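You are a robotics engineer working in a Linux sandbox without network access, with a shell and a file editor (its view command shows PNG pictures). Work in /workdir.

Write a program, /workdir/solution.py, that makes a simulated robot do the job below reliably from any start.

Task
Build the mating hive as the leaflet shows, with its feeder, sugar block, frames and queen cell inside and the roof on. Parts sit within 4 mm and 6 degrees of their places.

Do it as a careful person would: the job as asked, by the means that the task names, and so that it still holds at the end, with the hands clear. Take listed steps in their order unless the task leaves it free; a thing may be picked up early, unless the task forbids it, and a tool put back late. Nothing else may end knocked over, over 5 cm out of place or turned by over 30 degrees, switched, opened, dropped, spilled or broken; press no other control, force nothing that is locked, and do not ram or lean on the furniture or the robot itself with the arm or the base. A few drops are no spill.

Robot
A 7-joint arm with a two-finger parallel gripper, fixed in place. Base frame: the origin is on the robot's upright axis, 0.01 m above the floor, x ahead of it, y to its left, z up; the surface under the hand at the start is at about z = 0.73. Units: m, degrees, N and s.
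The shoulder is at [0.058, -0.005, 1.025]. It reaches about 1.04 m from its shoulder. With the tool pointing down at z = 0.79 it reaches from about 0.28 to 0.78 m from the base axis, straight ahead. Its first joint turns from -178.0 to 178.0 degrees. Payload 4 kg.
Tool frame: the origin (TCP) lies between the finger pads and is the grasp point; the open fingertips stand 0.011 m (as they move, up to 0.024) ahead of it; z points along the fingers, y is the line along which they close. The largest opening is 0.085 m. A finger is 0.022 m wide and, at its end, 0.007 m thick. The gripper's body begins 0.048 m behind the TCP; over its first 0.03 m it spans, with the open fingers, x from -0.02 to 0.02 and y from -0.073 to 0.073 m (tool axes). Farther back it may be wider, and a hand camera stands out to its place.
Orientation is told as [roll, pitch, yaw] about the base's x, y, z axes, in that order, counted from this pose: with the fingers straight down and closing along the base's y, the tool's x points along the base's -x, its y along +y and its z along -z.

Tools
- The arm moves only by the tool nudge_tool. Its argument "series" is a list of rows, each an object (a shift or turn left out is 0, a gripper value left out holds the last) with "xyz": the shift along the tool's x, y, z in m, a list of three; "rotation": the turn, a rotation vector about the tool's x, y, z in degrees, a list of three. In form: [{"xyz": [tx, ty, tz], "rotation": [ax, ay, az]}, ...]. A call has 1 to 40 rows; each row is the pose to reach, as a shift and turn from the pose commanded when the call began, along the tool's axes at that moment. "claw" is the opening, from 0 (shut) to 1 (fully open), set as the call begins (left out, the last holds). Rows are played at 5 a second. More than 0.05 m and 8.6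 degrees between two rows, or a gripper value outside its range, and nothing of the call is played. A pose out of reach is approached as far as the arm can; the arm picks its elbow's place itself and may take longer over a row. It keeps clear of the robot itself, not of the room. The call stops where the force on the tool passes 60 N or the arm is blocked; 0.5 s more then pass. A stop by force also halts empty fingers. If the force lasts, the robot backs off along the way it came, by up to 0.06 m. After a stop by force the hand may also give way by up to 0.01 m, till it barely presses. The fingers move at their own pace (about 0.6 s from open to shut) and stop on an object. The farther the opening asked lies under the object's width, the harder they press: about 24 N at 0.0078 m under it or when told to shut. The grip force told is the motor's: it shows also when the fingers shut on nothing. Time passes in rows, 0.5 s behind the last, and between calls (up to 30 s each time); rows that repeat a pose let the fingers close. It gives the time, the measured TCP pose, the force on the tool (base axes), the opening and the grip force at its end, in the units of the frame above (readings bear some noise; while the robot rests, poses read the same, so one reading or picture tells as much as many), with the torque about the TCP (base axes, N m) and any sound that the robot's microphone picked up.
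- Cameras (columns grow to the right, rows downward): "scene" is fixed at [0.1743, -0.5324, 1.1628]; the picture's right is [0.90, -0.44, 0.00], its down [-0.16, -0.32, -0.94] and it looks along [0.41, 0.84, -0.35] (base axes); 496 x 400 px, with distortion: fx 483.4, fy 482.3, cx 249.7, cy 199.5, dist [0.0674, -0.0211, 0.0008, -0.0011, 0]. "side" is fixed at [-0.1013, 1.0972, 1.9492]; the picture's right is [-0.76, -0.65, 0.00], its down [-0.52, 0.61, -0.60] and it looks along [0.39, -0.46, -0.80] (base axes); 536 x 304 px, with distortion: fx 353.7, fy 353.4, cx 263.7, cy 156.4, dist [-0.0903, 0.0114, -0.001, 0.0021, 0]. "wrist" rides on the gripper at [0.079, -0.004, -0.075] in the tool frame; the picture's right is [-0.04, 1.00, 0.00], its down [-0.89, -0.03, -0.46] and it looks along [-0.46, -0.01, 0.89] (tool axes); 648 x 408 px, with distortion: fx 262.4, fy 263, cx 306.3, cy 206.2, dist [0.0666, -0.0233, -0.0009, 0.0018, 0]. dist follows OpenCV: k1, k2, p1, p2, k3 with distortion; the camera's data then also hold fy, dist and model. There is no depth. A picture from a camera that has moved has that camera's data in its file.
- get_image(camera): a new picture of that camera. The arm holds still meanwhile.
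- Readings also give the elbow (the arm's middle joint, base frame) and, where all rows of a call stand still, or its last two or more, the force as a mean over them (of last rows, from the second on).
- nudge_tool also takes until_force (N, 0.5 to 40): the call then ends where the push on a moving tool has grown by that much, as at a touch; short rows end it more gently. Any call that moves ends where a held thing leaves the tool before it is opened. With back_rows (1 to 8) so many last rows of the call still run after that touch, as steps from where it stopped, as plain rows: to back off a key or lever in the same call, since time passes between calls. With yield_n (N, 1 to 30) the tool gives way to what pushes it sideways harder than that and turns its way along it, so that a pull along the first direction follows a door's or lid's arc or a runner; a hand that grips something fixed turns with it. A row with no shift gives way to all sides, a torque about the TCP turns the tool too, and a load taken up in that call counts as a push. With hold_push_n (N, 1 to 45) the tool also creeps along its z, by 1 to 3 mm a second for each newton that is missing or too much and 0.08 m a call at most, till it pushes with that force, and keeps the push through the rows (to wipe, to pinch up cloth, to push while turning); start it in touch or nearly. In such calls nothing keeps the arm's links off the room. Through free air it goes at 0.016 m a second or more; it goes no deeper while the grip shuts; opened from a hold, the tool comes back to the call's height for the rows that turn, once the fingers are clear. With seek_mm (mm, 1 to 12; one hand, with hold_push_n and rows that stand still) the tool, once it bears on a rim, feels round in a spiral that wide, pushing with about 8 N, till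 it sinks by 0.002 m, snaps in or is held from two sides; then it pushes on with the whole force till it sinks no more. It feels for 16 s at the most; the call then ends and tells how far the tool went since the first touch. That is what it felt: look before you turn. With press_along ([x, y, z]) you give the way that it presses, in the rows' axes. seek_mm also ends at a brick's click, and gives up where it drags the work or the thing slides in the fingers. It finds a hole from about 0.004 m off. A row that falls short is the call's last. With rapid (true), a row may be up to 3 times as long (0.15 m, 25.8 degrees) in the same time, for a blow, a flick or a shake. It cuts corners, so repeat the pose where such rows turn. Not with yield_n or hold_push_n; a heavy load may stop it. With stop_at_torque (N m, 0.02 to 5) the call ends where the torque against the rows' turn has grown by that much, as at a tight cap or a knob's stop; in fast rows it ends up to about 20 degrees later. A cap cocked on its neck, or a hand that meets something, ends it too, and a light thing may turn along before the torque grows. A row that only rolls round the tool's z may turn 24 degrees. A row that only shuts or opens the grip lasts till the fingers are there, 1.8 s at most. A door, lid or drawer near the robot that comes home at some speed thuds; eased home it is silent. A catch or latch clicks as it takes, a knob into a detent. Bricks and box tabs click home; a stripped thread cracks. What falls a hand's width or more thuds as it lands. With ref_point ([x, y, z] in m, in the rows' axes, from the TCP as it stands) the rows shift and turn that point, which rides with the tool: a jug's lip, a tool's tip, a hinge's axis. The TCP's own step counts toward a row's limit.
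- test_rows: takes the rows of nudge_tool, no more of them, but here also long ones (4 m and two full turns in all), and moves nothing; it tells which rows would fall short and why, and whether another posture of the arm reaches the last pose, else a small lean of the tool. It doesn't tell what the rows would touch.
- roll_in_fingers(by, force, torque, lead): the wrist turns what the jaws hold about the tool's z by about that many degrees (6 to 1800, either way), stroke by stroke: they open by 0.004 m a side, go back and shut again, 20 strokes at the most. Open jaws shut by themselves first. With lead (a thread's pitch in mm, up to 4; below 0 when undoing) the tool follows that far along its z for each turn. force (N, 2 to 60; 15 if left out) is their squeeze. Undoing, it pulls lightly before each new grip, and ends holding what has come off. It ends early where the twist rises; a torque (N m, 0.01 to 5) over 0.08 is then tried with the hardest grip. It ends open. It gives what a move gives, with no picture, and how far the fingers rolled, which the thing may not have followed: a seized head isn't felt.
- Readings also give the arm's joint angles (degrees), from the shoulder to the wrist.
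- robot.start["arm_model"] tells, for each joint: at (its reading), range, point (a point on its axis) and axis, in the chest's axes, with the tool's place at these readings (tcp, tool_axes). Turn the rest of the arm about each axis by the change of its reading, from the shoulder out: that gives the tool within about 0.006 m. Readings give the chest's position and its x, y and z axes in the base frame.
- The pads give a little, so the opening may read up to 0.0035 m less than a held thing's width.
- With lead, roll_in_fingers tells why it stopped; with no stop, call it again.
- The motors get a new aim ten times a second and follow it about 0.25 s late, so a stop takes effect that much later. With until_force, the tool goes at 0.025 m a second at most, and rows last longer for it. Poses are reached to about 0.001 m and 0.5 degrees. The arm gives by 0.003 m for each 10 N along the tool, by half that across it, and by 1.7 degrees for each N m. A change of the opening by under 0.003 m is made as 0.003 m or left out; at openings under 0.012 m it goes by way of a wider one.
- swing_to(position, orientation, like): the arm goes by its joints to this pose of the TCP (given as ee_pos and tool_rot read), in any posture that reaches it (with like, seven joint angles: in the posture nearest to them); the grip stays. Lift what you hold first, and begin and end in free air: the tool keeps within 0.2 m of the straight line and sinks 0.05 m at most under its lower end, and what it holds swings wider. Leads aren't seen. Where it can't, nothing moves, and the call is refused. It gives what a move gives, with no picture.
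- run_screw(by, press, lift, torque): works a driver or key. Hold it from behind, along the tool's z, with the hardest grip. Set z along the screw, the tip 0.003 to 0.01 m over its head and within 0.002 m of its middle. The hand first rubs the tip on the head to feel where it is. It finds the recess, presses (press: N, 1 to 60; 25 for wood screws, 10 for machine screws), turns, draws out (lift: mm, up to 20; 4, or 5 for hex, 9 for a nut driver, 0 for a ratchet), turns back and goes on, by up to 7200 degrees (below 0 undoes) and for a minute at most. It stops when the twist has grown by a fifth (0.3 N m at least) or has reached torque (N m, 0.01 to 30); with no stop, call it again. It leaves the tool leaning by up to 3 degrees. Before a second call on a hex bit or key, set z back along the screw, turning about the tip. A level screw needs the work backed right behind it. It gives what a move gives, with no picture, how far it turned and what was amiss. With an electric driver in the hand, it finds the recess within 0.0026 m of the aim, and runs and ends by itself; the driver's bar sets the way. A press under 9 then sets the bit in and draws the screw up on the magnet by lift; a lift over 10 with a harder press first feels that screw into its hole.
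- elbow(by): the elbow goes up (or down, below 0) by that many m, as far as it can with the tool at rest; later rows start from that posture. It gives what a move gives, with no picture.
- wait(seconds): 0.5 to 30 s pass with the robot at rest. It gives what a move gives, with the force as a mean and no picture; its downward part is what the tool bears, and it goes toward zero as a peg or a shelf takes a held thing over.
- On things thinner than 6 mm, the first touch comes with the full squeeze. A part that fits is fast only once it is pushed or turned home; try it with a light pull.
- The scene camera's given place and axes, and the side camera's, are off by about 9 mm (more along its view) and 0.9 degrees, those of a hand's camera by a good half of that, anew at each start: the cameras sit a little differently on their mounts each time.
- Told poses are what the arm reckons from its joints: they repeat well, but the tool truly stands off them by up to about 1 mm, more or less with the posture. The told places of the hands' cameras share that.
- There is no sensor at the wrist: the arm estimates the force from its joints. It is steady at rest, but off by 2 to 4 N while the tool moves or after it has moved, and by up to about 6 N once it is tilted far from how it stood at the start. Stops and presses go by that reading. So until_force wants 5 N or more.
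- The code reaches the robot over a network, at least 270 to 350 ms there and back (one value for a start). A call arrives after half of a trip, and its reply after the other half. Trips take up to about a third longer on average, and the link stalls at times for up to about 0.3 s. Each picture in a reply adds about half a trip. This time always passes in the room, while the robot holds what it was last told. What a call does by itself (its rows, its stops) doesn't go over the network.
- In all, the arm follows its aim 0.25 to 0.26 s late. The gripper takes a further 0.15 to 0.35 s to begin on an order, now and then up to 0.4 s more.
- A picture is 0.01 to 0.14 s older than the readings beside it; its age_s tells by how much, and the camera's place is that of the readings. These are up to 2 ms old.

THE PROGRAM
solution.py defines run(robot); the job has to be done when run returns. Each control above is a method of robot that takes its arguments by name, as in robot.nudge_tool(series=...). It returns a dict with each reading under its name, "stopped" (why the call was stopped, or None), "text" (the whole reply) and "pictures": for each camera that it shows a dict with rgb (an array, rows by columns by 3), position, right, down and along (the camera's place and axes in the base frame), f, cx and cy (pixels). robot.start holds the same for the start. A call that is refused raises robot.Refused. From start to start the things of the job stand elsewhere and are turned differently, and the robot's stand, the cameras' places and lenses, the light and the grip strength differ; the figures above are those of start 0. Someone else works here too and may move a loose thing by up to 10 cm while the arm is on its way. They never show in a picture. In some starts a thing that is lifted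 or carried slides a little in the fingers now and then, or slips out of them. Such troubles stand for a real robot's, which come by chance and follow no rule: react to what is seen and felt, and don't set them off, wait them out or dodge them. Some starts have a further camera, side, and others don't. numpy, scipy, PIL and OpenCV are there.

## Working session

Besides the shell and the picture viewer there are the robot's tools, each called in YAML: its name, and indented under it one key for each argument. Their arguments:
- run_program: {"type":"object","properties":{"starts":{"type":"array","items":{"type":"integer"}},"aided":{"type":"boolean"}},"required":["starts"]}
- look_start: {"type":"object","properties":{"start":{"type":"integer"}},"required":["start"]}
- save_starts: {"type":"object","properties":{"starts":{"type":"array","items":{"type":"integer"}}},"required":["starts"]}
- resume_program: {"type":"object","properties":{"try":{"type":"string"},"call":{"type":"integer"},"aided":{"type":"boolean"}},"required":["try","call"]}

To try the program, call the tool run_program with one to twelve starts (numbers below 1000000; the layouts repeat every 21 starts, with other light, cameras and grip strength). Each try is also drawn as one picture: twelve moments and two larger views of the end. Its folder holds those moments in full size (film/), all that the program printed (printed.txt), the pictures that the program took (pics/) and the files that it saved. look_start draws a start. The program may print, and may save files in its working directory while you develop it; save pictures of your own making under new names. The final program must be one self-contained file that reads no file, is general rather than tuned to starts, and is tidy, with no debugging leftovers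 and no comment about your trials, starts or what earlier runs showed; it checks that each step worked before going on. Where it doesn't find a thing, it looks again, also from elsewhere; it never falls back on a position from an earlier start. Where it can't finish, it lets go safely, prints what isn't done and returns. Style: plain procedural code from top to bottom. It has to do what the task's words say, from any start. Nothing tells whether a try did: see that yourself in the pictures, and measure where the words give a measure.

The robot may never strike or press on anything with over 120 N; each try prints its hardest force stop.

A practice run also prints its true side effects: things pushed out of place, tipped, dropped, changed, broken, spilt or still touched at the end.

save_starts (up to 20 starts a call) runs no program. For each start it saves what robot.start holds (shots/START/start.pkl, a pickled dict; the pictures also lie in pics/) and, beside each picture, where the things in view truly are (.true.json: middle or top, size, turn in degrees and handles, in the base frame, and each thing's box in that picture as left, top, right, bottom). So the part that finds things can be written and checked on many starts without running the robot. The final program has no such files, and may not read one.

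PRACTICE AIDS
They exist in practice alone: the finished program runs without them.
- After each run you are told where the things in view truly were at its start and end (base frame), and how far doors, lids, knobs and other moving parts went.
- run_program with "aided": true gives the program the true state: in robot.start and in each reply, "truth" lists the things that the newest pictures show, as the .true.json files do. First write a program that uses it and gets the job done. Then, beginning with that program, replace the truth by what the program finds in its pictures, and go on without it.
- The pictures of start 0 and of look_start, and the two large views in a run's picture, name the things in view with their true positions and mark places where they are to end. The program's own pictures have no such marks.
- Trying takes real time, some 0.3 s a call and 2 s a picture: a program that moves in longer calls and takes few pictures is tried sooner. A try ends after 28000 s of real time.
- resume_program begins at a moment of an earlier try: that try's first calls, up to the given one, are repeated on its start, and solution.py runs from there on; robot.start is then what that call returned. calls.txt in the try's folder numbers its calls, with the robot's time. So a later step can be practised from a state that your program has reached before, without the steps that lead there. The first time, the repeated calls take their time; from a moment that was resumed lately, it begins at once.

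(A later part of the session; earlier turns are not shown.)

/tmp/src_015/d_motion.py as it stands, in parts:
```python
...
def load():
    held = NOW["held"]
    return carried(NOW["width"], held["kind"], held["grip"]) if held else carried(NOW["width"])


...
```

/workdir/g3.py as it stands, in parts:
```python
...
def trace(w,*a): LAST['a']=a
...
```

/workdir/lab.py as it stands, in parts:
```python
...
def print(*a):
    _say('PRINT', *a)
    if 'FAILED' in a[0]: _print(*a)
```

run_program:
  starts: [75,76,77,78,79,80,81,82,83,84,85,86]
  aided: true

```text
start 75: the program ran to its end; ended at 969 s after 441 calls; force stops 0; side effects: none; picture: runs/017_start75/film.png
truly, at the start (base frame, m): hive floor middle [0.658, 0.107, 0.798], turned 118.0 degrees; notched hive wall middle [0.601, 0.477, 0.794], turned 102.0 degrees; notched hive wall middle [0.645, 0.486, 0.794], turned 102.0 degrees; entrance wall middle [0.473, 0.552, 0.794], turned -78.0 degrees; end wall middle [0.489, 0.474, 0.794], turned -78.0 degrees; comb frame middle [0.481, 0.513, 0.788], turned 102.0 degrees; comb frame middle [0.498, 0.435, 0.788], turned 102.0 degrees; comb frame middle [0.514, 0.357, 0.788], turned 102.0 degrees; queen excluder middle [0.506, 0.396, 0.788], turned 102.0 degrees; hive feeder middle [0.394, 0.189, 0.765], turned 159.0 degrees; sugar block middle [0.482, 0.042, 0.772], turned 11.0 degrees; inner cover middle [0.52, -0.194, 0.747], turned -78.0 degrees; queen cell middle [0.441, -0.047, 0.757], turned -96.0 degrees; feed hole bung middle [0.351, 0.3, 0.774], turned -175.0 degrees; hive roof middle [0.784, -0.223, 0.769], turned -26.0 degrees; plug block middle [0.341, 0.315, 0.753], turned -59.0 degrees
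truly, at the end (base frame, m): hive floor middle [0.658, 0.107, 0.798], turned 118.0 degrees; notched hive wall middle [0.704, 0.149, 0.802], turned 118.0 degrees; notched hive wall middle [0.598, 0.092, 0.802], turned 118.0 degrees; entrance wall middle [0.701, 0.029, 0.802], turned -62.0 degrees; end wall middle [0.6, 0.214, 0.802], turned -62.0 degrees; comb frame middle [0.687, 0.055, 0.808], turned 119.0 degrees; comb frame middle [0.653, 0.118, 0.808], turned 118.0 degrees; comb frame middle [0.67, 0.087, 0.808], turned 119.0 degrees; queen excluder middle [0.638, 0.146, 0.808], turned 118.0 degrees; hive feeder middle [0.615, 0.188, 0.781], turned 118.0 degrees; sugar block middle [0.616, 0.187, 0.792], turned -62.0 degrees; inner cover middle [0.651, 0.121, 0.864], turned 118.0 degrees; queen cell middle [0.678, 0.071, 0.851], turned -68.0 degrees; feed hole bung middle [0.617, 0.185, 0.863], turned -116.0 degrees; hive roof middle [0.651, 0.122, 0.877], turned -62.0 degrees; leaflet middle [0.907, 0.204, 0.869], turned -77.0 degrees
The hive is built.
real 1282 cpu 132 pictures 136 sim 969

start 76: the program ran to its end; ended at 1041 s after 461 calls; force stops 0; side effects: none; picture: runs/017_start76/film.png
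truly, at the start (base frame, m): hive floor middle [0.629, 0.121, 0.794], turned -83.0 degrees; notched hive wall middle [0.61, 0.477, 0.791], turned 105.0 degrees; notched hive wall middle [0.654, 0.488, 0.791], turned 105.0 degrees; entrance wall middle [0.499, 0.469, 0.791], turned 105.0 degrees; end wall middle [0.479, 0.546, 0.791], turned 105.0 degrees; comb frame middle [0.489, 0.507, 0.785], turned 105.0 degrees; comb frame middle [0.509, 0.43, 0.785], turned 105.0 degrees; comb frame middle [0.529, 0.352, 0.785], turned 105.0 degrees; queen excluder middle [0.519, 0.391, 0.785], turned 105.0 degrees; hive feeder middle [0.787, 0.089, 0.762], turned 12.0 degrees; sugar block middle [0.446, 0.153, 0.769], turned -176.0 degrees; inner cover middle [0.647, -0.34, 0.744], turned 122.0 degrees; queen cell middle [0.515, -0.139, 0.754], turned -26.0 degrees; feed hole bung middle [0.508, -0.07, 0.771], turned -65.0 degrees; hive roof middle [0.928, -0.199, 0.766], turned -35.0 degrees; plug block middle [0.509, -0.052, 0.75], turned -93.0 degrees
truly, at the end (base frame, m): hive floor middle [0.629, 0.121, 0.794], turned -83.0 degrees; notched hive wall middle [0.691, 0.113, 0.799], turned -83.0 degrees; notched hive wall middle [0.572, 0.099, 0.799], turned -83.0 degrees; entrance wall middle [0.619, 0.21, 0.799], turned 97.0 degrees; end wall middle [0.644, 0.002, 0.799], turned 97.0 degrees; comb frame middle [0.624, 0.181, 0.805], turned 97.0 degrees; comb frame middle [0.627, 0.145, 0.805], turned 97.0 degrees; comb frame middle [0.632, 0.11, 0.805], turned 97.0 degrees; queen excluder middle [0.636, 0.079, 0.805], turned 97.0 degrees; hive feeder middle [0.641, 0.031, 0.778], turned -84.0 degrees; sugar block middle [0.642, 0.031, 0.789], turned -83.0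 degrees; inner cover middle [0.632, 0.106, 0.86], turned -83.0 degrees; queen cell middle [0.625, 0.164, 0.848], turned -19.0 degrees; feed hole bung middle [0.64, 0.035, 0.859], turned -28.0 degrees; hive roof middle [0.632, 0.106, 0.874], turned 97.0 degrees; plug block middle [0.509, -0.052, 0.75], turned -92.0 degrees
The hive is built.
real 1347 cpu 133 pictures 140 sim 1040

start 77: the program ran to its end; ended at 1261 s after 550 calls; force stops 0; side effects: none; picture: runs/017_start77/film.png
truly, at the start (base frame, m): hive floor middle [0.617, -0.24, 0.801], turned 169.0 degrees; notched hive wall middle [0.721, -0.005, 0.797], turned 80.0 degrees; notched hive wall middle [0.767, -0.001, 0.797], turned 79.0 degrees; entrance wall middle [0.634, 0.126, 0.797], turned 79.0 degrees; end wall middle [0.619, 0.048, 0.797], turned 79.0 degrees; comb frame middle [0.626, 0.087, 0.791], turned 79.0 degrees; comb frame middle [0.611, 0.008, 0.791], turned 79.0 degrees; comb frame middle [0.596, -0.07, 0.791], turned 79.0 degrees; queen excluder middle [0.604, -0.031, 0.791], turned 79.0 degrees; hive feeder middle [0.41, 0.008, 0.768], turned 42.0 degrees; sugar block middle [0.413, -0.109, 0.775], turned 76.0 degrees; inner cover middle [0.493, -0.524, 0.75], turned -91.0 degrees; queen cell middle [0.379, -0.2, 0.76], turned 73.0 degrees; feed hole bung middle [0.434, -0.232, 0.777], turned 70.0 degrees; hive roof middle [0.683, -0.532, 0.772], turned 80.0 degrees; hive parts stand middle [0.664, 0.019, 0.754], turned -101.0 degrees
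truly, at the end (base frame, m): hive floor middle [0.617, -0.24, 0.801], turned 169.0 degrees; notched hive wall middle [0.591, -0.296, 0.805], turned 169.0 degrees; notched hive wall middle [0.613, -0.179, 0.805], turned 169.0 degrees; entrance wall middle [0.705, -0.257, 0.805], turned -11.0 degrees; end wall middle [0.499, -0.219, 0.805], turned 169.0 degrees; comb frame middle [0.676, -0.252, 0.811], turned 169.0 degrees; comb frame middle [0.605, -0.239, 0.811], turned 169.0 degrees; comb frame middle [0.641, -0.246, 0.811], turned 169.0 degrees; queen excluder middle [0.574, -0.232, 0.811], turned 169.0 degrees; hive feeder middle [0.528, -0.224, 0.784], turned 169.0 degrees; sugar block middle [0.527, -0.224, 0.795], turned -11.0 degrees; inner cover middle [0.602, -0.237, 0.867], turned 169.0 degrees; queen cell middle [0.658, -0.247, 0.854], turned 31.0 degrees; feed hole bung middle [0.532, -0.224, 0.866], turned -68.0 degrees; hive roof middle [0.601, -0.238, 0.88], turned 169.0 degrees; plug block middle [0.437, -0.214, 0.756], turned -99.0 degrees
feeder: the way to the feeder isn't as it was; trying again
feeder: something had been moved; trying again
feeder: stopped in row 15: the held thing left the tool; the commanded pose is now the measured one; trying again
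feeder: stopped in row 7: the held thing left the tool; the commanded pose is now the measured one; trying again
The hive is built.
real 1484 cpu 179 pictures 169 sim 1260

start 78: the program ran to its end; ended at 1164 s after 528 calls; force stops 0; side effects: none; picture: runs/017_start78/film.png
truly, at the start (base frame, m): hive floor middle [0.75, -0.137, 0.793], turned 83.0 degrees; notched hive wall middle [0.805, 0.191, 0.789], turned 89.0 degrees; notched hive wall middle [0.85, 0.18, 0.789], turned 89.0 degrees; entrance wall middle [0.696, 0.282, 0.789], turned 89.0 degrees; end wall middle [0.706, 0.202, 0.789], turned 89.0 degrees; comb frame middle [0.696, 0.242, 0.783], turned 89.0 degrees; comb frame middle [0.695, 0.162, 0.783], turned 89.0 degrees; comb frame middle [0.694, 0.082, 0.783], turned 89.0 degrees; queen excluder middle [0.694, 0.122, 0.783], turned -93.0 degrees; hive feeder middle [0.548, -0.123, 0.76], turned 147.0 degrees; sugar block middle [0.54, 0.212, 0.767], turned -21.0 degrees; inner cover middle [0.487, -0.44, 0.742], turned -111.0 degrees; queen cell middle [0.544, 0.013, 0.752], turned -66.0 degrees; feed hole bung middle [0.477, -0.212, 0.769], turned -72.0 degrees; hive roof middle [0.735, -0.403, 0.764], turned -17.0 degrees; plug block middle [0.472, -0.195, 0.748], turned -72.0 degrees
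truly, at the end (base frame, m): hive floor middle [0.75, -0.136, 0.793], turned 83.0 degrees; notched hive wall middle [0.811, -0.127, 0.797], turned 83.0 degrees; notched hive wall middle [0.692, -0.113, 0.797], turned 83.0 degrees; entrance wall middle [0.74, -0.224, 0.797], turned 83.0 degrees; end wall middle [0.765, -0.016, 0.797], turned 83.0 degrees; comb frame middle [0.743, -0.194, 0.803], turned 83.0 degrees; comb frame middle [0.752, -0.123, 0.803], turned 83.0 degrees; comb frame middle [0.747, -0.158, 0.803], turned 83.0 degrees; queen excluder middle [0.756, -0.091, 0.803], turned -97.0 degrees; hive feeder middle [0.761, -0.045, 0.776], turned 83.0 degrees; sugar block middle [0.761, -0.045, 0.787], turned -97.0 degrees; inner cover middle [0.753, -0.118, 0.862], turned 83.0 degrees; queen cell middle [0.745, -0.173, 0.848], turned 18.0 degrees; feed hole bung middle [0.762, -0.046, 0.862], turned -109.0 degrees; hive roof middle [0.753, -0.12, 0.875], turned -97.0 degrees; leaflet middle [1.006, -0.121, 0.864], turned -98.0 degrees
entrance wall: stopped in row 5: the held thing left the tool; the commanded pose is now the measured one; trying again
side wall: stopped in row 6: the held thing left the tool; the commanded pose is now the measured one; trying again
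The hive is built.
real 1432 cpu 142 pictures 161 sim 1163

start 79: the program ran to its end; ended at 954 s after 437 calls; force stops 0; side effects: none; picture: runs/017_start79/film.png
truly, at the start (base frame, m): hive floor middle [0.628, -0.073, 0.803], turned -68.0 degrees; notched hive wall middle [0.577, 0.243, 0.8], turned 95.0 degrees; notched hive wall middle [0.622, 0.248, 0.8], turned 95.0 degrees; entrance wall middle [0.466, 0.253, 0.8], turned 95.0 degrees; end wall middle [0.459, 0.333, 0.8], turned -85.0 degrees; comb frame middle [0.462, 0.293, 0.794], turned 95.0 degrees; comb frame middle [0.47, 0.213, 0.794], turned 95.0 degrees; comb frame middle [0.477, 0.133, 0.794], turned 95.0 degrees; queen excluder middle [0.474, 0.173, 0.794], turned -86.0 degrees; hive feeder middle [0.763, -0.007, 0.771], turned -132.0 degrees; sugar block middle [0.484, -0.179, 0.778], turned -5.0 degrees; inner cover middle [0.584, -0.472, 0.753], turned -78.0 degrees; queen cell middle [0.847, -0.179, 0.763], turned -112.0 degrees; feed hole bung middle [0.745, 0.112, 0.78], turned -112.0 degrees; hive roof middle [0.751, -0.433, 0.774], turned -84.0 degrees; hive parts stand middle [0.518, 0.238, 0.757], turned -85.0 degrees
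truly, at the end (base frame, m): hive floor middle [0.628, -0.073, 0.803], turned -68.0 degrees; notched hive wall middle [0.689, -0.065, 0.808], turned -68.0 degrees; notched hive wall middle [0.579, -0.11, 0.808], turned -68.0 degrees; entrance wall middle [0.594, 0.009, 0.808], turned 112.0 degrees; end wall middle [0.674, -0.185, 0.808], turned -68.0 degrees; comb frame middle [0.606, -0.018, 0.814], turned 112.0 degrees; comb frame middle [0.619, -0.052, 0.814], turned 112.0 degrees; comb frame middle [0.633, -0.084, 0.814], turned 112.0 degrees; queen excluder middle [0.645, -0.113, 0.814], turned -68.0 degrees; hive feeder middle [0.664, -0.158, 0.787], turned -67.0 degrees; sugar block middle [0.664, -0.158, 0.798], turned -68.0 degrees; inner cover middle [0.634, -0.089, 0.869], turned -68.0 degrees; queen cell middle [0.613, -0.036, 0.857], turned 31.0 degrees; feed hole bung middle [0.662, -0.156, 0.868], turned 1.0 degrees; hive roof middle [0.633, -0.09, 0.883], turned -68.0 degrees; plug block middle [0.758, 0.125, 0.759], turned -134.0 degrees
The hive is built.
real 1276 cpu 133 pictures 137 sim 953

start 80: the program ran to its end; ended at 977 s after 448 calls; force stops 0; side effects: none; picture: runs/017_start80/film.png
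truly, at the start (base frame, m): hive floor middle [0.578, -0.234, 0.809], turned -111.0 degrees; notched hive wall middle [0.686, 0.109, 0.806], turned 93.0 degrees; notched hive wall middle [0.731, 0.112, 0.806], turned 93.0 degrees; entrance wall middle [0.572, 0.204, 0.806], turned -87.0 degrees; end wall middle [0.576, 0.124, 0.806], turned -87.0 degrees; comb frame middle [0.574, 0.164, 0.799], turned 93.0 degrees; comb frame middle [0.577, 0.084, 0.799], turned 93.0 degrees; comb frame middle [0.581, 0.004, 0.799], turned 93.0 degrees; queen excluder middle [0.579, 0.044, 0.799], turned -86.0 degrees; hive feeder middle [0.454, -0.17, 0.777], turned 141.0 degrees; sugar block middle [0.728, -0.294, 0.784], turned -128.0 degrees; inner cover middle [0.388, -0.444, 0.759], turned -113.0 degrees; queen cell middle [0.494, -0.088, 0.769], turned 101.0 degrees; feed hole bung middle [0.431, -0.038, 0.786], turned 152.0 degrees; hive roof middle [0.573, -0.537, 0.78], turned -110.0 degrees; plug block middle [0.428, -0.056, 0.765], turned 78.0 degrees
truly, at the end (base frame, m): hive floor middle [0.578, -0.234, 0.809], turned -111.0 degrees; notched hive wall middle [0.629, -0.271, 0.814], turned -111.0 degrees; notched hive wall middle [0.517, -0.227, 0.814], turned -111.0 degrees; entrance wall middle [0.611, -0.151, 0.814], turned -111.0 degrees; end wall middle [0.535, -0.347, 0.814], turned -111.0 degrees; comb frame middle [0.601, -0.179, 0.819], turned 69.0 degrees; comb frame middle [0.574, -0.246, 0.819], turned 69.0 degrees; comb frame middle [0.587, -0.213, 0.819], turned 69.0 degrees; queen excluder middle [0.563, -0.275, 0.819], turned -111.0 degrees; hive feeder middle [0.546, -0.32, 0.793], turned -111.0 degrees; sugar block middle [0.546, -0.321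, 0.804], turned -111.0 degrees; inner cover middle [0.574, -0.248, 0.875], turned -111.0 degrees; queen cell middle [0.595, -0.194, 0.863], turned -161.0 degrees; feed hole bung middle [0.548, -0.316, 0.874], turned -79.0 degrees; hive roof middle [0.574, -0.249, 0.888], turned -111.0 degrees; plug block middle [0.428, -0.056, 0.765], turned 78.0 degrees
The hive is built.
real 1293 cpu 136 pictures 140 sim 977

start 81: the program ran to its end; ended at 1000 s after 436 calls; force stops 0; side effects: none; picture: runs/017_start81/film.png
truly, at the start (base frame, m): hive floor middle [0.644, 0.052, 0.808], turned -166.0 degrees; notched hive wall middle [0.658, 0.451, 0.805], turned 107.0 degrees; notched hive wall middle [0.725, 0.46, 0.805], turned 109.0 degrees; entrance wall middle [0.536, 0.503, 0.805], turned 109.0 degrees; end wall middle [0.572, 0.43, 0.805], turned -71.0 degrees; comb frame middle [0.559, 0.468, 0.799], turned 109.0 degrees; comb frame middle [0.585, 0.392, 0.799], turned 109.0 degrees; comb frame middle [0.61, 0.316, 0.799], turned 109.0 degrees; queen excluder middle [0.598, 0.354, 0.799], turned 108.0 degrees; hive feeder middle [0.417, -0.005, 0.776], turned 178.0 degrees; sugar block middle [0.381, 0.268, 0.783], turned 8.0 degrees; inner cover middle [0.497, -0.211, 0.758], turned 109.0 degrees; queen cell middle [0.594, -0.097, 0.768], turned 47.0 degrees; feed hole bung middle [0.412, 0.177, 0.785], turned -75.0 degrees; hive roof middle [0.694, -0.228, 0.779], turned -93.0 degrees; plug block middle [0.422, 0.162, 0.764], turned 123.0 degrees
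truly, at the end (base frame, m): hive floor middle [0.644, 0.052, 0.808], turned -166.0 degrees; notched hive wall middle [0.644, -0.01, 0.813], turned -166.0 degrees; notched hive wall middle [0.615, 0.107, 0.813], turned -166.0 degrees; entrance wall middle [0.731, 0.074, 0.813], turned 14.0 degrees; end wall middle [0.528, 0.023, 0.813], turned -166.0 degrees; comb frame middle [0.633, 0.049, 0.819], turned 14.0 degrees; comb frame middle [0.702, 0.066, 0.819], turned 14.0 degrees; comb frame middle [0.667, 0.058, 0.819], turned 14.0 degrees; queen excluder middle [0.602, 0.041, 0.819], turned 14.0 degrees; hive feeder middle [0.556, 0.029, 0.792], turned 14.0 degrees; sugar block middle [0.556, 0.03, 0.803], turned 14.0 degrees; inner cover middle [0.629, 0.048, 0.874], turned -166.0 degrees; queen cell middle [0.684, 0.062, 0.862], turned -119.0 degrees; feed hole bung middle [0.56, 0.031, 0.873], turned -90.0 degrees; hive roof middle [0.628, 0.049, 0.887], turned -166.0 degrees; plug block middle [0.422, 0.162, 0.764], turned 123.0 degrees
The hive is built.
real 1276 cpu 131 pictures 136 sim 999

start 82: the program ran to its end; ended at 1564 s after 689 calls; force stops 0; side effects: none; picture: runs/017_start82/film.png
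truly, at the start (base frame, m): hive floor middle [0.74, -0.093, 0.807], turned 99.0 degrees; notched hive wall middle [0.815, 0.205, 0.804], turned 87.0 degrees; notched hive wall middle [0.86, 0.203, 0.804], turned 87.0 degrees; entrance wall middle [0.71, 0.31, 0.804], turned 87.0 degrees; end wall middle [0.706, 0.231, 0.804], turned 87.0 degrees; comb frame middle [0.708, 0.271, 0.798], turned 87.0 degrees; comb frame middle [0.704, 0.191, 0.798], turned 87.0 degrees; comb frame middle [0.7, 0.111, 0.798], turned 87.0 degrees; queen excluder middle [0.702, 0.151, 0.798], turned 87.0 degrees; hive feeder middle [0.597, -0.063, 0.775], turned -39.0 degrees; sugar block middle [0.564, 0.095, 0.782], turned -70.0 degrees; inner cover middle [0.483, -0.421, 0.757], turned -99.0 degrees; queen cell middle [0.453, -0.257, 0.767], turned -64.0 degrees; feed hole bung middle [0.546, -0.277, 0.784], turned 21.0 degrees; hive roof middle [0.714, -0.393, 0.778], turned -83.0 degrees; plug block middle [0.547, -0.259, 0.763], turned -92.0 degrees
truly, at the end (base frame, m): hive floor middle [0.74, -0.093, 0.807], turned 99.0 degrees; notched hive wall middle [0.798, -0.067, 0.812], turned 99.0 degrees; notched hive wall middle [0.678, -0.086, 0.812], turned 99.0 degrees; entrance wall middle [0.754, -0.181, 0.812], turned 99.0 degrees; end wall middle [0.722, 0.026, 0.812], turned 99.0 degrees; comb frame middle [0.75, -0.151, 0.818], turned 99.0 degrees; comb frame middle [0.739, -0.079, 0.818], turned 99.0 degrees; comb frame middle [0.745, -0.115, 0.818], turned 99.0 degrees; queen excluder middle [0.734, -0.049, 0.818], turned 98.0 degrees; hive feeder middle [0.728, -0.003, 0.791], turned 98.0 degrees; sugar block middle [0.727, -0.003, 0.802], turned -81.0 degrees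; inner cover middle [0.739, -0.078, 0.875], turned 99.0 degrees; queen cell middle [0.746, -0.128, 0.863], turned 15.0 degrees; feed hole bung middle [0.728, -0.007, 0.874], turned 120.0 degrees; hive roof middle [0.735, -0.265, 0.84], turned -102.0 degrees; hive parts stand middle [0.755, 0.208, 0.761], turned -93.0 degrees
roof: stopped in row 9: the held thing left the tool; the commanded pose is now the measured one; trying again
roof: the roof isn't to be seen; trying again
roof: the roof isn't to be seen; trying again
roof: the roof isn't to be seen; trying again
roof: the roof isn't to be seen; trying again
roof: the roof isn't to be seen; trying again
roof: the roof isn't to be seen; trying again
roof: the roof isn't to be seen; trying again
roof: the roof isn't to be seen; trying again
roof: the roof isn't to be seen; trying again
roof: the roof isn't to be seen; trying again
roof: the roof isn't to be seen; trying again
roof: the roof isn't to be seen; trying again
roof: the roof isn't to be seen; trying again
roof: the roof isn't to be seen; trying again
roof: the roof isn't to be seen; trying again
Stopped: found no way to build in the roof. Not built in: roof
real 1656 cpu 229 pictures 250 sim 1563

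start 83: the program ran to its end; ended at 1118 s after 505 calls; force stops 0; side effects: none; picture: runs/017_start83/film.png
truly, at the start (base frame, m): hive floor middle [0.619, -0.239, 0.808], turned -110.0 degrees; notched hive wall middle [0.753, 0.071, 0.805], turned 89.0 degrees; notched hive wall middle [0.798, 0.07, 0.805], turned 89.0 degrees; entrance wall middle [0.644, 0.094, 0.805], turned 89.0 degrees; end wall middle [0.646, 0.174, 0.805], turned 89.0 degrees; comb frame middle [0.645, 0.134, 0.798], turned 89.0 degrees; comb frame middle [0.643, 0.054, 0.798], turned 89.0 degrees; comb frame middle [0.641, -0.026, 0.798], turned 89.0 degrees; queen excluder middle [0.642, 0.014, 0.798], turned 89.0 degrees; hive feeder middle [0.418, -0.274, 0.776], turned -15.0 degrees; sugar block middle [0.453, -0.049, 0.783], turned -19.0 degrees; inner cover middle [0.416, -0.514, 0.758], turned -130.0 degrees; queen cell middle [0.734, -0.264, 0.768], turned -117.0 degrees; feed hole bung middle [0.507, -0.152, 0.785], turned -37.0 degrees; hive roof middle [0.644, -0.616, 0.779], turned -108.0 degrees
truly, at the end (base frame, m): hive floor middle [0.619, -0.239, 0.808], turned -110.0 degrees; notched hive wall middle [0.671, -0.274, 0.813], turned -110.0 degrees; notched hive wall middle [0.558, -0.233, 0.813], turned -110.0 degrees; entrance wall middle [0.65, -0.155, 0.813], turned 70.0 degrees; end wall middle [0.578, -0.353, 0.813], turned 70.0 degrees; comb frame middle [0.641, -0.183, 0.818], turned 69.0 degrees; comb frame middle [0.616, -0.25, 0.818], turned 70.0 degrees; comb frame middle [0.628, -0.217, 0.818], turned 69.0 degrees; queen excluder middle [0.605, -0.28, 0.818], turned 70.0 degrees; hive feeder middle [0.588,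 -0.325, 0.792], turned -110.0 degrees; sugar block middle [0.588, -0.325, 0.803], turned -110.0 degrees; inner cover middle [0.614, -0.253, 0.874], turned -110.0 degrees; queen cell middle [0.634, -0.2, 0.862], turned 13.0 degrees; feed hole bung middle [0.589, -0.321, 0.873], turned -93.0 degrees; hive roof middle [0.613, -0.253, 0.887], turned -110.0 degrees; plug block middle [0.51, -0.135, 0.764], turned -100.0 degrees
The hive is built.
real 1403 cpu 138 pictures 152 sim 1117

start 84: the program ran to its end; ended at 968 s after 449 calls; force stops 0; side effects: none; picture: runs/017_start84/film.png
truly, at the start (base frame, m): hive floor middle [0.53, 0.476, 0.791], turned -89.0 degrees; notched hive wall middle [0.728, 0.09, 0.788], turned 114.0 degrees; notched hive wall middle [0.769, 0.109, 0.788], turned 114.0 degrees; entrance wall middle [0.619, 0.063, 0.788], turned 114.0 degrees; end wall middle [0.586, 0.136, 0.788], turned 114.0 degrees; comb frame middle [0.603, 0.099, 0.782], turned 114.0 degrees; comb frame middle [0.636, 0.026, 0.782], turned 114.0 degrees; comb frame middle [0.668, -0.046, 0.782], turned 114.0 degrees; queen excluder middle [0.652, -0.01, 0.782], turned 114.0 degrees; hive feeder middle [0.347, 0.539, 0.759], turned -75.0 degrees; sugar block middle [0.662, 0.258, 0.766], turned 103.0 degrees; inner cover middle [0.399, -0.005, 0.741], turned -77.0 degrees; queen cell middle [0.325, 0.349, 0.751], turned -125.0 degrees; feed hole bung middle [0.359, 0.242, 0.768], turned 13.0 degrees; hive roof middle [0.424, 0.788, 0.763], turned -142.0 degrees; plug block middle [0.364, 0.259, 0.747], turned -105.0 degrees
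truly, at the end (base frame, m): hive floor middle [0.529, 0.476, 0.791], turned -89.0 degrees; notched hive wall middle [0.59, 0.461, 0.796], turned -89.0 degrees; notched hive wall middle [0.47, 0.459, 0.796], turned -89.0 degrees; entrance wall middle [0.528, 0.565, 0.796], turned 91.0 degrees; end wall middle [0.531, 0.355, 0.796], turned 91.0 degrees; comb frame middle [0.529, 0.536, 0.802], turned 91.0 degrees; comb frame middle [0.529, 0.499, 0.802], turned 91.0 degrees; comb frame middle [0.53, 0.464, 0.802], turned 91.0 degrees; queen excluder middle [0.531, 0.432, 0.802], turned -89.0 degrees; hive feeder middle [0.531, 0.385, 0.775], turned 91.0 degrees; sugar block middle [0.53, 0.385, 0.786], turned 91.0 degrees; inner cover middle [0.53, 0.46, 0.857], turned -89.0 degrees; queen cell middle [0.528, 0.518, 0.845], turned -64.0 degrees; feed hole bung middle [0.531, 0.389, 0.856], turned 44.0 degrees; hive roof middle [0.531, 0.461, 0.871], turned -89.0 degrees; plug block middle [0.364, 0.259, 0.747], turned -105.0 degrees
The hive is built.
real 1286 cpu 136 pictures 139 sim 967

start 85: the program ran to its end; ended at 975 s after 440 calls; force stops 0; side effects: none; picture: runs/017_start85/film.png
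truly, at the start (base frame, m): hive floor middle [0.661, -0.023, 0.793], turned 46.0 degrees; notched hive wall middle [0.736, 0.261, 0.79], turned 70.0 degrees; notched hive wall middle [0.779, 0.246, 0.79], turned 70.0 degrees; entrance wall middle [0.64, 0.318, 0.79], turned 70.0 degrees; end wall middle [0.668, 0.393, 0.79], turned 70.0 degrees; comb frame middle [0.654, 0.356, 0.784], turned 70.0 degrees; comb frame middle [0.626, 0.281, 0.784], turned 70.0 degrees; comb frame middle [0.599, 0.206, 0.784], turned 70.0 degrees; queen excluder middle [0.612, 0.243, 0.784], turned 70.0 degrees; hive feeder middle [0.432, -0.117, 0.761], turned -146.0 degrees; sugar block middle [0.498, 0.153, 0.768], turned 157.0 degrees; inner cover middle [0.465, -0.305, 0.743], turned -79.0 degrees; queen cell middle [0.389, 0.097, 0.753], turned -112.0 degrees; feed hole bung middle [0.428, 0.013, 0.77], turned -57.0 degrees; hive roof middle [0.686, -0.32, 0.764], turned -178.0 degrees; plug block middle [0.429, 0.031, 0.749], turned -93.0 degrees
truly, at the end (base frame, m): hive floor middle [0.661, -0.023, 0.793], turned 46.0 degrees; notched hive wall middle [0.715, -0.055, 0.798], turned 46.0 degrees; notched hive wall middle [0.629, 0.029, 0.798], turned 46.0 degrees; entrance wall middle [0.6, -0.088, 0.798], turned -134.0 degrees; end wall middle [0.746, 0.063, 0.798], turned 46.0 degrees; comb frame middle [0.671, -0.016, 0.804], turned -134.0 degrees; comb frame middle [0.62, -0.067, 0.804], turned 46.0 degrees; comb frame middle [0.645, -0.041, 0.804], turned 46.0 degrees; queen excluder middle [0.693, 0.007, 0.804], turned 46.0 degrees; hive feeder middle [0.725, 0.042, 0.777], turned -134.0 degrees; sugar block middle [0.726, 0.042, 0.788], turned -134.0 degrees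; inner cover middle [0.672, -0.013, 0.859], turned 46.0 degrees; queen cell middle [0.633, -0.054, 0.847], turned 114.0 degrees; feed hole bung middle [0.723, 0.039, 0.858], turned 18.0 degrees; hive roof middle [0.673, -0.013, 0.872], turned -134.0 degrees; leaflet middle [0.955, -0.008, 0.865], turned -92.0 degrees
The hive is built.
real 1279 cpu 128 pictures 136 sim 974

start 86: the program ran to its end; ended at 999 s after 466 calls; force stops 0; side effects: none; picture: runs/017_start86/film.png
truly, at the start (base frame, m): hive floor middle [0.652, -0.083, 0.805], turned 83.0 degrees; notched hive wall middle [0.717, 0.19, 0.802], turned 83.0 degrees; notched hive wall middle [0.762, 0.184, 0.802], turned -96.0 degrees; entrance wall middle [0.611, 0.223, 0.802], turned 83.0 degrees; end wall middle [0.621, 0.302, 0.802], turned 83.0 degrees; comb frame middle [0.616, 0.263, 0.796], turned 83.0 degrees; comb frame middle [0.606, 0.183, 0.796], turned 83.0 degrees; comb frame middle [0.596, 0.104, 0.796], turned 83.0 degrees; queen excluder middle [0.601, 0.144, 0.796], turned -99.0 degrees; hive feeder middle [0.472, -0.057, 0.773], turned -103.0 degrees; sugar block middle [0.411, -0.135, 0.78], turned -2.0 degrees; inner cover middle [0.48, -0.406, 0.755], turned 92.0 degrees; queen cell middle [0.447, 0.046, 0.765], turned -39.0 degrees; feed hole bung middle [0.491, -0.254, 0.782], turned -103.0 degrees; hive roof middle [0.67, -0.463, 0.776], turned -81.0 degrees; plug block middle [0.488, -0.236, 0.761], turned -83.0 degrees
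truly, at the end (base frame, m): hive floor middle [0.651, -0.083, 0.805], turned 82.0 degrees; notched hive wall middle [0.713, -0.075, 0.81], turned 82.0 degrees; notched hive wall middle [0.594, -0.059, 0.81], turned 82.0 degrees; entrance wall middle [0.64, -0.171, 0.81], turned 82.0 degrees; end wall middle [0.667, 0.036, 0.81], turned 82.0 degrees; comb frame middle [0.644, -0.142, 0.816], turned 82.0 degrees; comb frame middle [0.648, -0.107, 0.816], turned 82.0 degrees; comb frame middle [0.653, -0.071, 0.816], turned 82.0 degrees; queen excluder middle [0.658, -0.039, 0.816], turned -98.0 degrees; hive feeder middle [0.664, 0.007, 0.789], turned -97.0 degrees; sugar block middle [0.664, 0.008, 0.8], turned 82.0 degrees; inner cover middle [0.653, -0.069, 0.871], turned 82.0 degrees; queen cell middle [0.645, -0.125, 0.859], turned -160.0 degrees; feed hole bung middle [0.663, 0.003, 0.87], turned -21.0 degrees; hive roof middle [0.653, -0.068, 0.884], turned -98.0 degrees; plug block middle [0.488, -0.236, 0.761], turned -83.0 degrees
sugar block: stopped in row 6: the held thing left the tool; the commanded pose is now the measured one; trying again
The hive is built.
real 1282 cpu 133 pictures 146 sim 999
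```

```bash
cd /workdir && grep -n -A8 "PLAN ('roof" runs/017_start82/trace.txt | cut -c1-200 | head -14; grep guesses runs/017_start82/trace.txt | tail -3; cat t1.py; sed -n 150,360p src/c_vision.py
```

```text
276: 408  893.2 PLAN ('roof', 0, 0, 108.4) cost 3.2 width 79.0 tilt 20  q [-41.7  34.4 -12.8  85.9 -34.1  47.8  93.4]
277- 411  898.9   confirm roof 0.99/207/1.00 [-0.3  0.4 -0.2  0.1 -0.0 -0.0] pic 128
278- 414  904.9   track roof 0.99/240/1.00 [ 0.2 -0.2 -0.3  0.0 -0.0 -0.0] pic 129
279- 416  912.0  closed 80.0 of 79.0 F [ 0.3  0.0 -0.3]
280- 417  912.0   gripped roof 0.91/211/1.00 [-0.2  0.4 -0.4 -0.0  0.1 -0.0] pic 130
281- 419  919.9 !! nudge_tool stopped in row 9: the held thing left the tool; the commanded pose is now the measured one []
282- 419  919.9 PRINT roof: stopped in row 9: the held thing left the tool; the commanded pose is now the measured one; trying again
283- 427  935.6  guesses roof 0.24L 0.11 0.04L 0.03
284- 437  956.4  guesses roof 0.23L 0.19 0.14L 0.13 0.12L
 671 1518.3  guesses roof 0.20 0.20L 0.14L 0.12L 0.12
 679 1541.3  guesses roof 0.14L 0.11 0.07L 0.04
 689 1563.0  guesses roof 0.22L 0.21 0.13L 0.13L 0.12
from vt import *
P=pics(sys.argv[1]); INV={v:k for k,v in KIND.items()}
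ims=[]
for k in map(int,sys.argv[3:]):
    v=restore(P[k]); h=NOW['held'] or all_of(sys.argv[2])[0]
    T=[t for t in v['truth'] or [] if t['name']==INV[sys.argv[2]]]
    e=extent(h['kind']); c=put(h['pose'],(e.max(0)+e.min(0))/2)
    print(k, [(np.array(t['centre'])*1e3,t['tilt'],t['yaw'],t['foot_top_z']) for t in T], c*1e3, '%.1f'%np.degrees(yaw_of(h['pose'])))
    ims.append(draw(v,[],z=1))
tl.sheet(ims,2,'v/a.png')
    return seen[:, :2] / np.maximum(seen[:, 2:], 1e-6)


def look_up(image, pixels):
    """The values of an image at these pixels, 0 outside it."""
    u, v = np.rint(np.clip(pixels, -1, 1e4)).astype(int).T
    rows, columns = image.shape
    return image[v % rows, u % columns] * ((u >= 0) & (u < columns) & (v >= 0) & (v < rows))


# ---------------------------------------------------------------- fitting a shape to pictures

def sight(view, kind, T, others):
    """The edge points of a thing at pose T that this view should show, and how they move with the pose."""
    edges, eye = outline(kind), eye_of(view)
    a, b, along = (edges[name] @ T[:3, :3].T for name in ("a", "b", "along"))
    core = put(T, edges["point"]) - edges["rounding"] * (a + b)
    toward = unit(eye[:3, 3] - core)
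    facing = np.c_[dot(a, toward), dot(b, toward)]
    border = facing.prod(1) < 0
    out = unit(np.cross(along, toward))
    out = np.where(border[:, None], out * np.sign(dot(out, a + b))[:, None], unit(a + b))
    points = core + edges["rounding"] * out
    pixels = project(view, points)
    shown = np.where(edges["inner"], facing.min(1), facing.max(1)) > 0
    shown &= (border | (edges["rounding"][:, 0] < 1.8 * MM)) & (size(np.cross(along, toward)) > 0.15)
    index = np.flatnonzero(shown & look_up(view["valid"], pixels) & (dot(toward, eye[:3, 2]) < -0.2))
    blockers = [(hand_shape(view["width"])[:-3], tool_of(view)), (SHAPES[kind], T)]
    blockers += [(SHAPES[o["kind"]], tool_of(view) @ o["grip"] if o is NOW["held"] else o["pose"]) for o in others]
    for shape, place in blockers:
        index = index[~hidden(shape, place, eye[:3, 3], points[index] + 0.3 * MM * out[index])]
    points, pixels = points[index], pixels[index]
    rates = np.stack([project(view, points + 1e-5 * e) - pixels for e in np.eye(3)], -1) / 1e-5
    tangent = dot(rates, along[index, None])
    normal = unit(tangent) @ [[0, 1], [-1, 0]]
    weight = np.where(border, 1.0, np.where(edges["inner"], 0.3, 0.5))[index] * np.minimum(size(tangent) / 1500, 1)
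    top, outward = top_edges(edges, T)
    within = project(view, points - (edges["rounding"][index] + 2.2 * MM) * outward[index])
    colour = np.where(top, edges["colour"], "")[index]
    paint = {name: look_up(view["colours"][name], within[colour == name]) for name in set(colour) - {""}}
    return dict(view=view, index=index, points=points, pixels=pixels, normal=normal, weight=weight,
                angle=np.arctan2(normal[:, 1], normal[:, 0]) % np.pi,
                rates=np.concatenate([rates, np.cross((points - T[:3, 3])[:, None], rates)], -1),
                paint=paint)


def best_step(sights, spans):
    """Of all steps within ± the rows of `spans`, the one that brings most edge points onto edges."""
    counts = [21 if span.any() else 1 for span in spans]
    steps = grid(*[np.linspace(-1, 1, n) for n in counts]).astype(np.float32)
    score = -0.02 * size(steps) * sum(s["weight"].sum() for s in sights)
    for s in sights:
        every = 1 + len(s["weight"]) * len(sights) // 400
        moves = (s["rates"][::every] @ spans.T).astype(np.float32)
        blur = 8 * np.maximum(0.8, np.abs(dot(moves.swapaxes(1, 2), s["normal"][::every, None])).max(1) / 16)
        maps = s["view"]["distance"]
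        u, v = (np.clip(steps @ moves[:, k].T + np.float32(s["pixels"][::every, k] + 0.5), 0,
                        maps.shape[2 - k] - 1).astype(np.int32) for k in (0, 1))
        far = maps[np.rint(s["angle"][::every] / np.pi * WAYS).astype(int) % WAYS, v, u] / np.float32(blur)
        score = score + every * (1 / (1 + far * far)) @ s["weight"][::every]
    return steps[np.argmax(score)] @ spans


def misses(s, pixels):
    """How far across each expected edge the nearest like edge lies in the picture (px)."""
    view = s["view"]
    far, nearest = view["tree"].query(edge_keys(pixels, s["angle"]), distance_upper_bound=3.5)
    nearest = np.minimum(nearest, len(view["pixels"]) - 1)
    alike = np.isfinite(far) & (np.cos(2 * (view["angles"][nearest] - s["angle"])) > np.cos(36 * DEG))
    return np.where(alike, dot(view["pixels"][nearest] - pixels, s["normal"]), 9.0)


def crowded(s):
    """Edge points with a parallel edge so close by that the picture runs the two together."""
    i, j = cKDTree(s["pixels"]).query_pairs(6, output_type="ndarray").T
    apart = np.abs(dot(s["pixels"][i] - s["pixels"][j], s["normal"][i]))
    close = (np.abs(dot(s["normal"][i], s["normal"][j])) > 0.997) & (apart > 0.4) & (apart < 2.6)
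    return np.isin(np.arange(len(s["pixels"])), np.r_[i[close], j[close]])


def fit(views, kind, T, others, spans, doubt):
    """The pose near T at which a thing agrees best with the views.

    `spans` holds the three steps within which it is sought, `doubt` the covariance of T's error."""
    first, trust = T, np.linalg.inv(doubt)
    for scale in (1.0, 0.3):
        T = nudged(T, best_step([sight(view, kind, T, others) for view in views], spans * scale))
    for limits in ((1.6, 1.2, 1.2), (1.0, 0.7, 0.7, 0.7)):
        sights, seen_at = [sight(view, kind, T, others) for view in views], T
        weights = [s["weight"] * np.where(crowded(s), 0.1, 1) for s in sights]
        for limit in limits:
            knowledge, pull, agreed, sharp = trust.copy(), trust @ gap(T, first), 0.0, 0.0
            for s, weight in zip(sights, weights):
                miss = misses(s, project(s["view"], put(T @ inv(seen_at), s["points"])))
                rates = dot(s["rates"].swapaxes(1, 2), s["normal"][:, None])
                weight = 2 * weight / (1 + (miss / limit) ** 2) ** 2 * (miss < 9)
                knowledge += rates.T @ (rates * weight[:, None])
                pull += rates.T @ (weight * miss)
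                agreed += s["weight"] @ (np.abs(miss) < 1.0)
                sharp += s["weight"] @ (1 / (1 + 4 * miss ** 2))
            T = nudged(T, np.linalg.solve(knowledge, pull))
    expected = sum(s["weight"].sum() for s in sights)
    paint = [np.concatenate([s["paint"].get(name, []) for s in sights]) for name in COLOURS]
    right, asked = (sum(count(hits) / (len(hits) + 30) for hits in paint) for count in (np.sum, len))
    return dict(pose=T, doubt=np.linalg.inv(knowledge), support=agreed / (expected + 1), expected=expected,
                sharp=sharp / (expected + 1), paint=(right + 0.03) / (asked + 0.03))


def spread(shift, height, tilt, turn):
    return np.diag(np.square([shift, shift, height, tilt * DEG, tilt * DEG, turn * DEG]))


def level_spans(kind, within):
    """Steps of a thing over the table that move none of its points much farther than `within`."""
    radius = size(outline(kind)["point"][:, :2]).max()
    return np.diag([within, within, 0, 0, 0, min(within / radius, 12 * DEG) * (kind not in ROUND)])[[0, 1, 5]]


def hand_eye(views, results, T):
    """The true mount of the camera, from the fits of one upright thing near T to several views.

    Also gives the thing's pose and how badly the fits disagree."""
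    seen = [inv(eye_of(view)) @ r["pose"] for view, r in zip(views, results)]
    trust = [np.linalg.cholesky(np.linalg.inv(4 * r["doubt"] + spread(0.3 * MM, 0.3 * MM, 0.05, 0.05))).T
             for r in results]

    def poses(x):
        return nudged(NOW["eye fix"], x[:6]), upright(T[:3, 3] + x[6:9], yaw_of(T) + x[9])

    def errors(x):
        fix, place = poses(x)
        return np.concatenate([weights @ gap(place, view["told"] @ fix @ C) for view, C, weights in zip(views, seen, trust)]
                              + [gap(np.eye(4), fix) / np.repeat([6 * MM, 0.8 * DEG], 3)])

    x = np.zeros(10)
    for _ in range(3):
        left = errors(x)
        x += np.linalg.lstsq(np.array([left - errors(x + 1e-5 * e) for e in np.eye(10)]).T / 1e-5, left, rcond=None)[0]
    return *poses(x), np.sqrt(np.mean(errors(x) ** 2))


# ---------------------------------------------------------------- searching a picture for a shape

CELL = 3 * MM
HEADINGS = 24


def on_level(view, pixels, z):
    """Where the rays through these pixels meet the level plane at height z."""
    eye = eye_of(view)
    rays = np.c_[pixels, np.ones(len(pixels))] @ np.linalg.inv(view["lens"]).T @ eye[:3, :3].T
    return eye[:3, 3] + rays * ((z - eye[2, 3]) / np.minimum(rays[:, 2], -1e-3))[:, None]


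def level_edges(view, colour, z, origin, count):
    """Maps of the plane at height z, one for each heading: how near a border of this colour faces that way."""
    maps = np.zeros((HEADINGS, count, count), np.uint16)
    normal = np.c_[np.cos(view["angles"]), np.sin(view["angles"])]
    for side in (1, -1):
        ours = look_up(view["colours"][colour], view["pixels"] - 1.8 * side * normal)
        pixels, out = view["pixels"][ours], side * normal[ours]
        points = on_level(view, pixels, z)
        along = on_level(view, pixels + out @ [[0, 1], [-1, 0]], z) - points
        heading = (np.arctan2(along[:, 1], along[:, 0]) / (2 * np.pi) + 0.25) * HEADINGS
        cells = np.rint((points[:, :2] - origin) / CELL)
        keep = ((cells >= 0) & (cells < count)).all(1)
        for offset in (0, 1):
            maps[(np.floor(heading[keep]).astype(int) + offset) % HEADINGS, *cells[keep].astype(int).T] = 1
    return np.array([m + cv2.dilate(m, np.ones((3, 3))) + cv2.dilate(m, np.ones((5, 5))) for m in maps])


def search(views, kind, rest, within, count):
    """The likeliest poses of a thing that lies like `rest`, with any yaw and within a square around it."""
    edges = outline(kind)
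    top, outward = top_edges(edges, rest)
    index = np.flatnonzero(top & (np.abs(edges["along"] @ rest[2, :3]) < 0.1))
    index = index[~hidden(SHAPES[kind], rest, rest[:3, 3] + 50 * UP, put(rest, edges["point"][index]) + MM * UP)]
    index = index[::1 + len(index) // 110]
    points, heading = edges["point"][index] @ rest[:3, :3].T, np.arctan2(outward[index, 1], outward[index, 0])
    radius = size(points[:, :2]).max()
    half, rim = int(within / CELL), int(radius / CELL) + 2
    levels = [(colour, round(z / CELL) * CELL) for colour, z in zip(edges["colour"][index], points[:, 2])]
    maps = {level: sum(level_edges(view, level[0], rest[2, 3] + level[1], rest[:2, 3] - (half + rim) * CELL,
                                   2 * (half + rim) + 1) for view in views) for level in set(levels)}
    turns = symmetries(kind, rest)
    yaws = np.arange(0, 2 * np.pi / turns, min(1.5 * CELL / radius, 12 * DEG))
    best = np.zeros((2, 2 * half + 1, 2 * half + 1), np.uint16)
    best_yaw = np.zeros(best.shape)
    for yaw in yaws:
        cells = np.rint(points @ spin([0, 0, yaw]).T / CELL).astype(int) + rim
        ways = np.rint((heading + yaw) / (2 * np.pi) * HEADINGS).astype(int) % HEADINGS
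        score = np.zeros(best.shape[1:], np.uint16)
        for level, way, (i, j, _) in zip(levels, ways, cells):
            score += maps[level][way][i:i + len(score), j:j + len(score)]
        side = int(yaw >= np.pi)
        best_yaw[side][score > best[side]] = yaw
        np.maximum(best[side], score, out=best[side])
    found, apart = [], max(5, rim // 5)
    for _ in range(count):
        side, i, j = np.unravel_index(np.argmax(best), best.shape)
        step = np.array([(i - half) * CELL, (j - half) * CELL, 0, 0, 0, best_yaw[side, i, j]])
        found.append((best[side, i, j] / (3 * len(index)), nudged(rest, step)))
        best[side, max(i - apart, 0):i + apart + 1, max(j - apart, 0):j + apart + 1] = 0
    return found


def symmetries(kind, T):
    """In how many yaws a thing that lies like T looks the same."""
    if kind in ROUND:
        return 36 if T[2, 2] > 0.9 else 1
    return 2 if kind not in ONE_WAY and T[2, 2] > 0.9 else 1
```

```bash
cd /workdir && python t1.py runs/017_start82 roof 131 132 133 135; sed -i 's/^from vt import \*/from vt import */' t1.py; grep -h "left the tool" runs/01[3457]*/trace.txt | grep -c PRINT; cat > sl.py <<'E'
import pickle,sys,numpy as np,glob
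for d in sys.argv[1:]:
    try: L=pickle.load(open(d+'/log.pkl','rb'))
    except Exception: continue
    tr=open(d+'/trace.txt').read().split('\n')
    for k,(n,kw,r,x) in enumerate(L):
        if 'left the tool' in (r.get('stopped') or ''):
            j=max(i for i in range(k) if 'claw' in L[i][1]); a=L[j][2]
            kind=[l.split('PRINT ')[1].split(':')[0] for l in tr if l.split()[:1]==[str(k)] and 'PRINT' in l]
            print(d[5:],kind,'dt %.1f'%(r['t']-a['t']),((np.array(r['ee_pos'])-a['ee_pos'])*1e3).round(),'w',a['gripper_width'],'F',a['grasp_force'])
E
python sl.py runs/01[23457]*
```

```text
131 [(array([ 735., -265.,  840.]), 32, -102.0, [0.745, 0.934])] [ 703.77 -163.2   779.62] 98.1
132 [(array([ 735., -265.,  840.]), 32, -102.0, [0.745, 0.934])] [ 703.77 -163.2   779.62] 98.1
133 [(array([ 735., -265.,  840.]), 32, -102.0, [0.745, 0.934])] [ 703.77 -163.2   779.62] 98.1
135 [(array([ 735., -265.,  840.]), 32, -102.0, [0.745, 0.934])] [ 703.77 -163.2   779.62] 98.1
15
012_start5 ['sugar block'] dt 3.6 [  0.  -1. 113.] w 0.0368 F 23.6
012_start7 ['feeder'] dt 2.5 [-0.  0. 64.] w 0.0468 F 28.5
013_start46 ['roof'] dt 13.8 [-11. -71. -96.] w 0.0346 F 0.1
014_start47 ['cover'] dt 3.6 [  1.   1. 130.] w 0.05 F 34.3
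014_start47 ['cover'] dt 3.3 [-0.  0. 98.] w 0.05 F 33.9
014_start47 ['cover'] dt 2.5 [ 1.  0. 65.] w 0.05 F 34.0
014_start48 ['cover'] dt 2.7 [ 0.  1. 70.] w 0.0502 F 28.6
014_start48 ['queen cell'] dt 2.6 [-1.  0. 59.] w 0.0208 F 27.8
014_start49 ['side wall'] dt 2.5 [ 0.  0. 53.] w 0.0504 F 39.7
014_start51 ['entrance wall'] dt 25.2 [ 127. -211.   49.] w 0.0089 F 31.7
014_start54 ['frame'] dt 2.4 [-0.  0. 50.] w 0.0181 F 19.7
014_start54 ['cover'] dt 3.2 [  0.   1. 101.] w 0.016 F 23.5
015_start58 ['side wall'] dt 7.0 [  11. -105.  147.] w 0.0088 F 25.9
017_start77 ['feeder'] dt 8.6 [  91. -160.  157.] w 0.0472 F 40.2
017_start77 ['feeder'] dt 2.9 [-0.  0. 68.] w 0.0579 F 40.3
017_start78 ['entrance wall'] dt 2.2 [ 1.  1. 44.] w 0.0088 F 35.7
017_start78 ['side wall'] dt 2.4 [-1. -1. 48.] w 0.0503 F 34.9
017_start82 ['roof'] dt 7.9 [-10. 230. 164.] w 0.08 F 27.6
017_start86 ['sugar block'] dt 2.3 [-1.  0. 52.] w 0.0367 F 31.4
```

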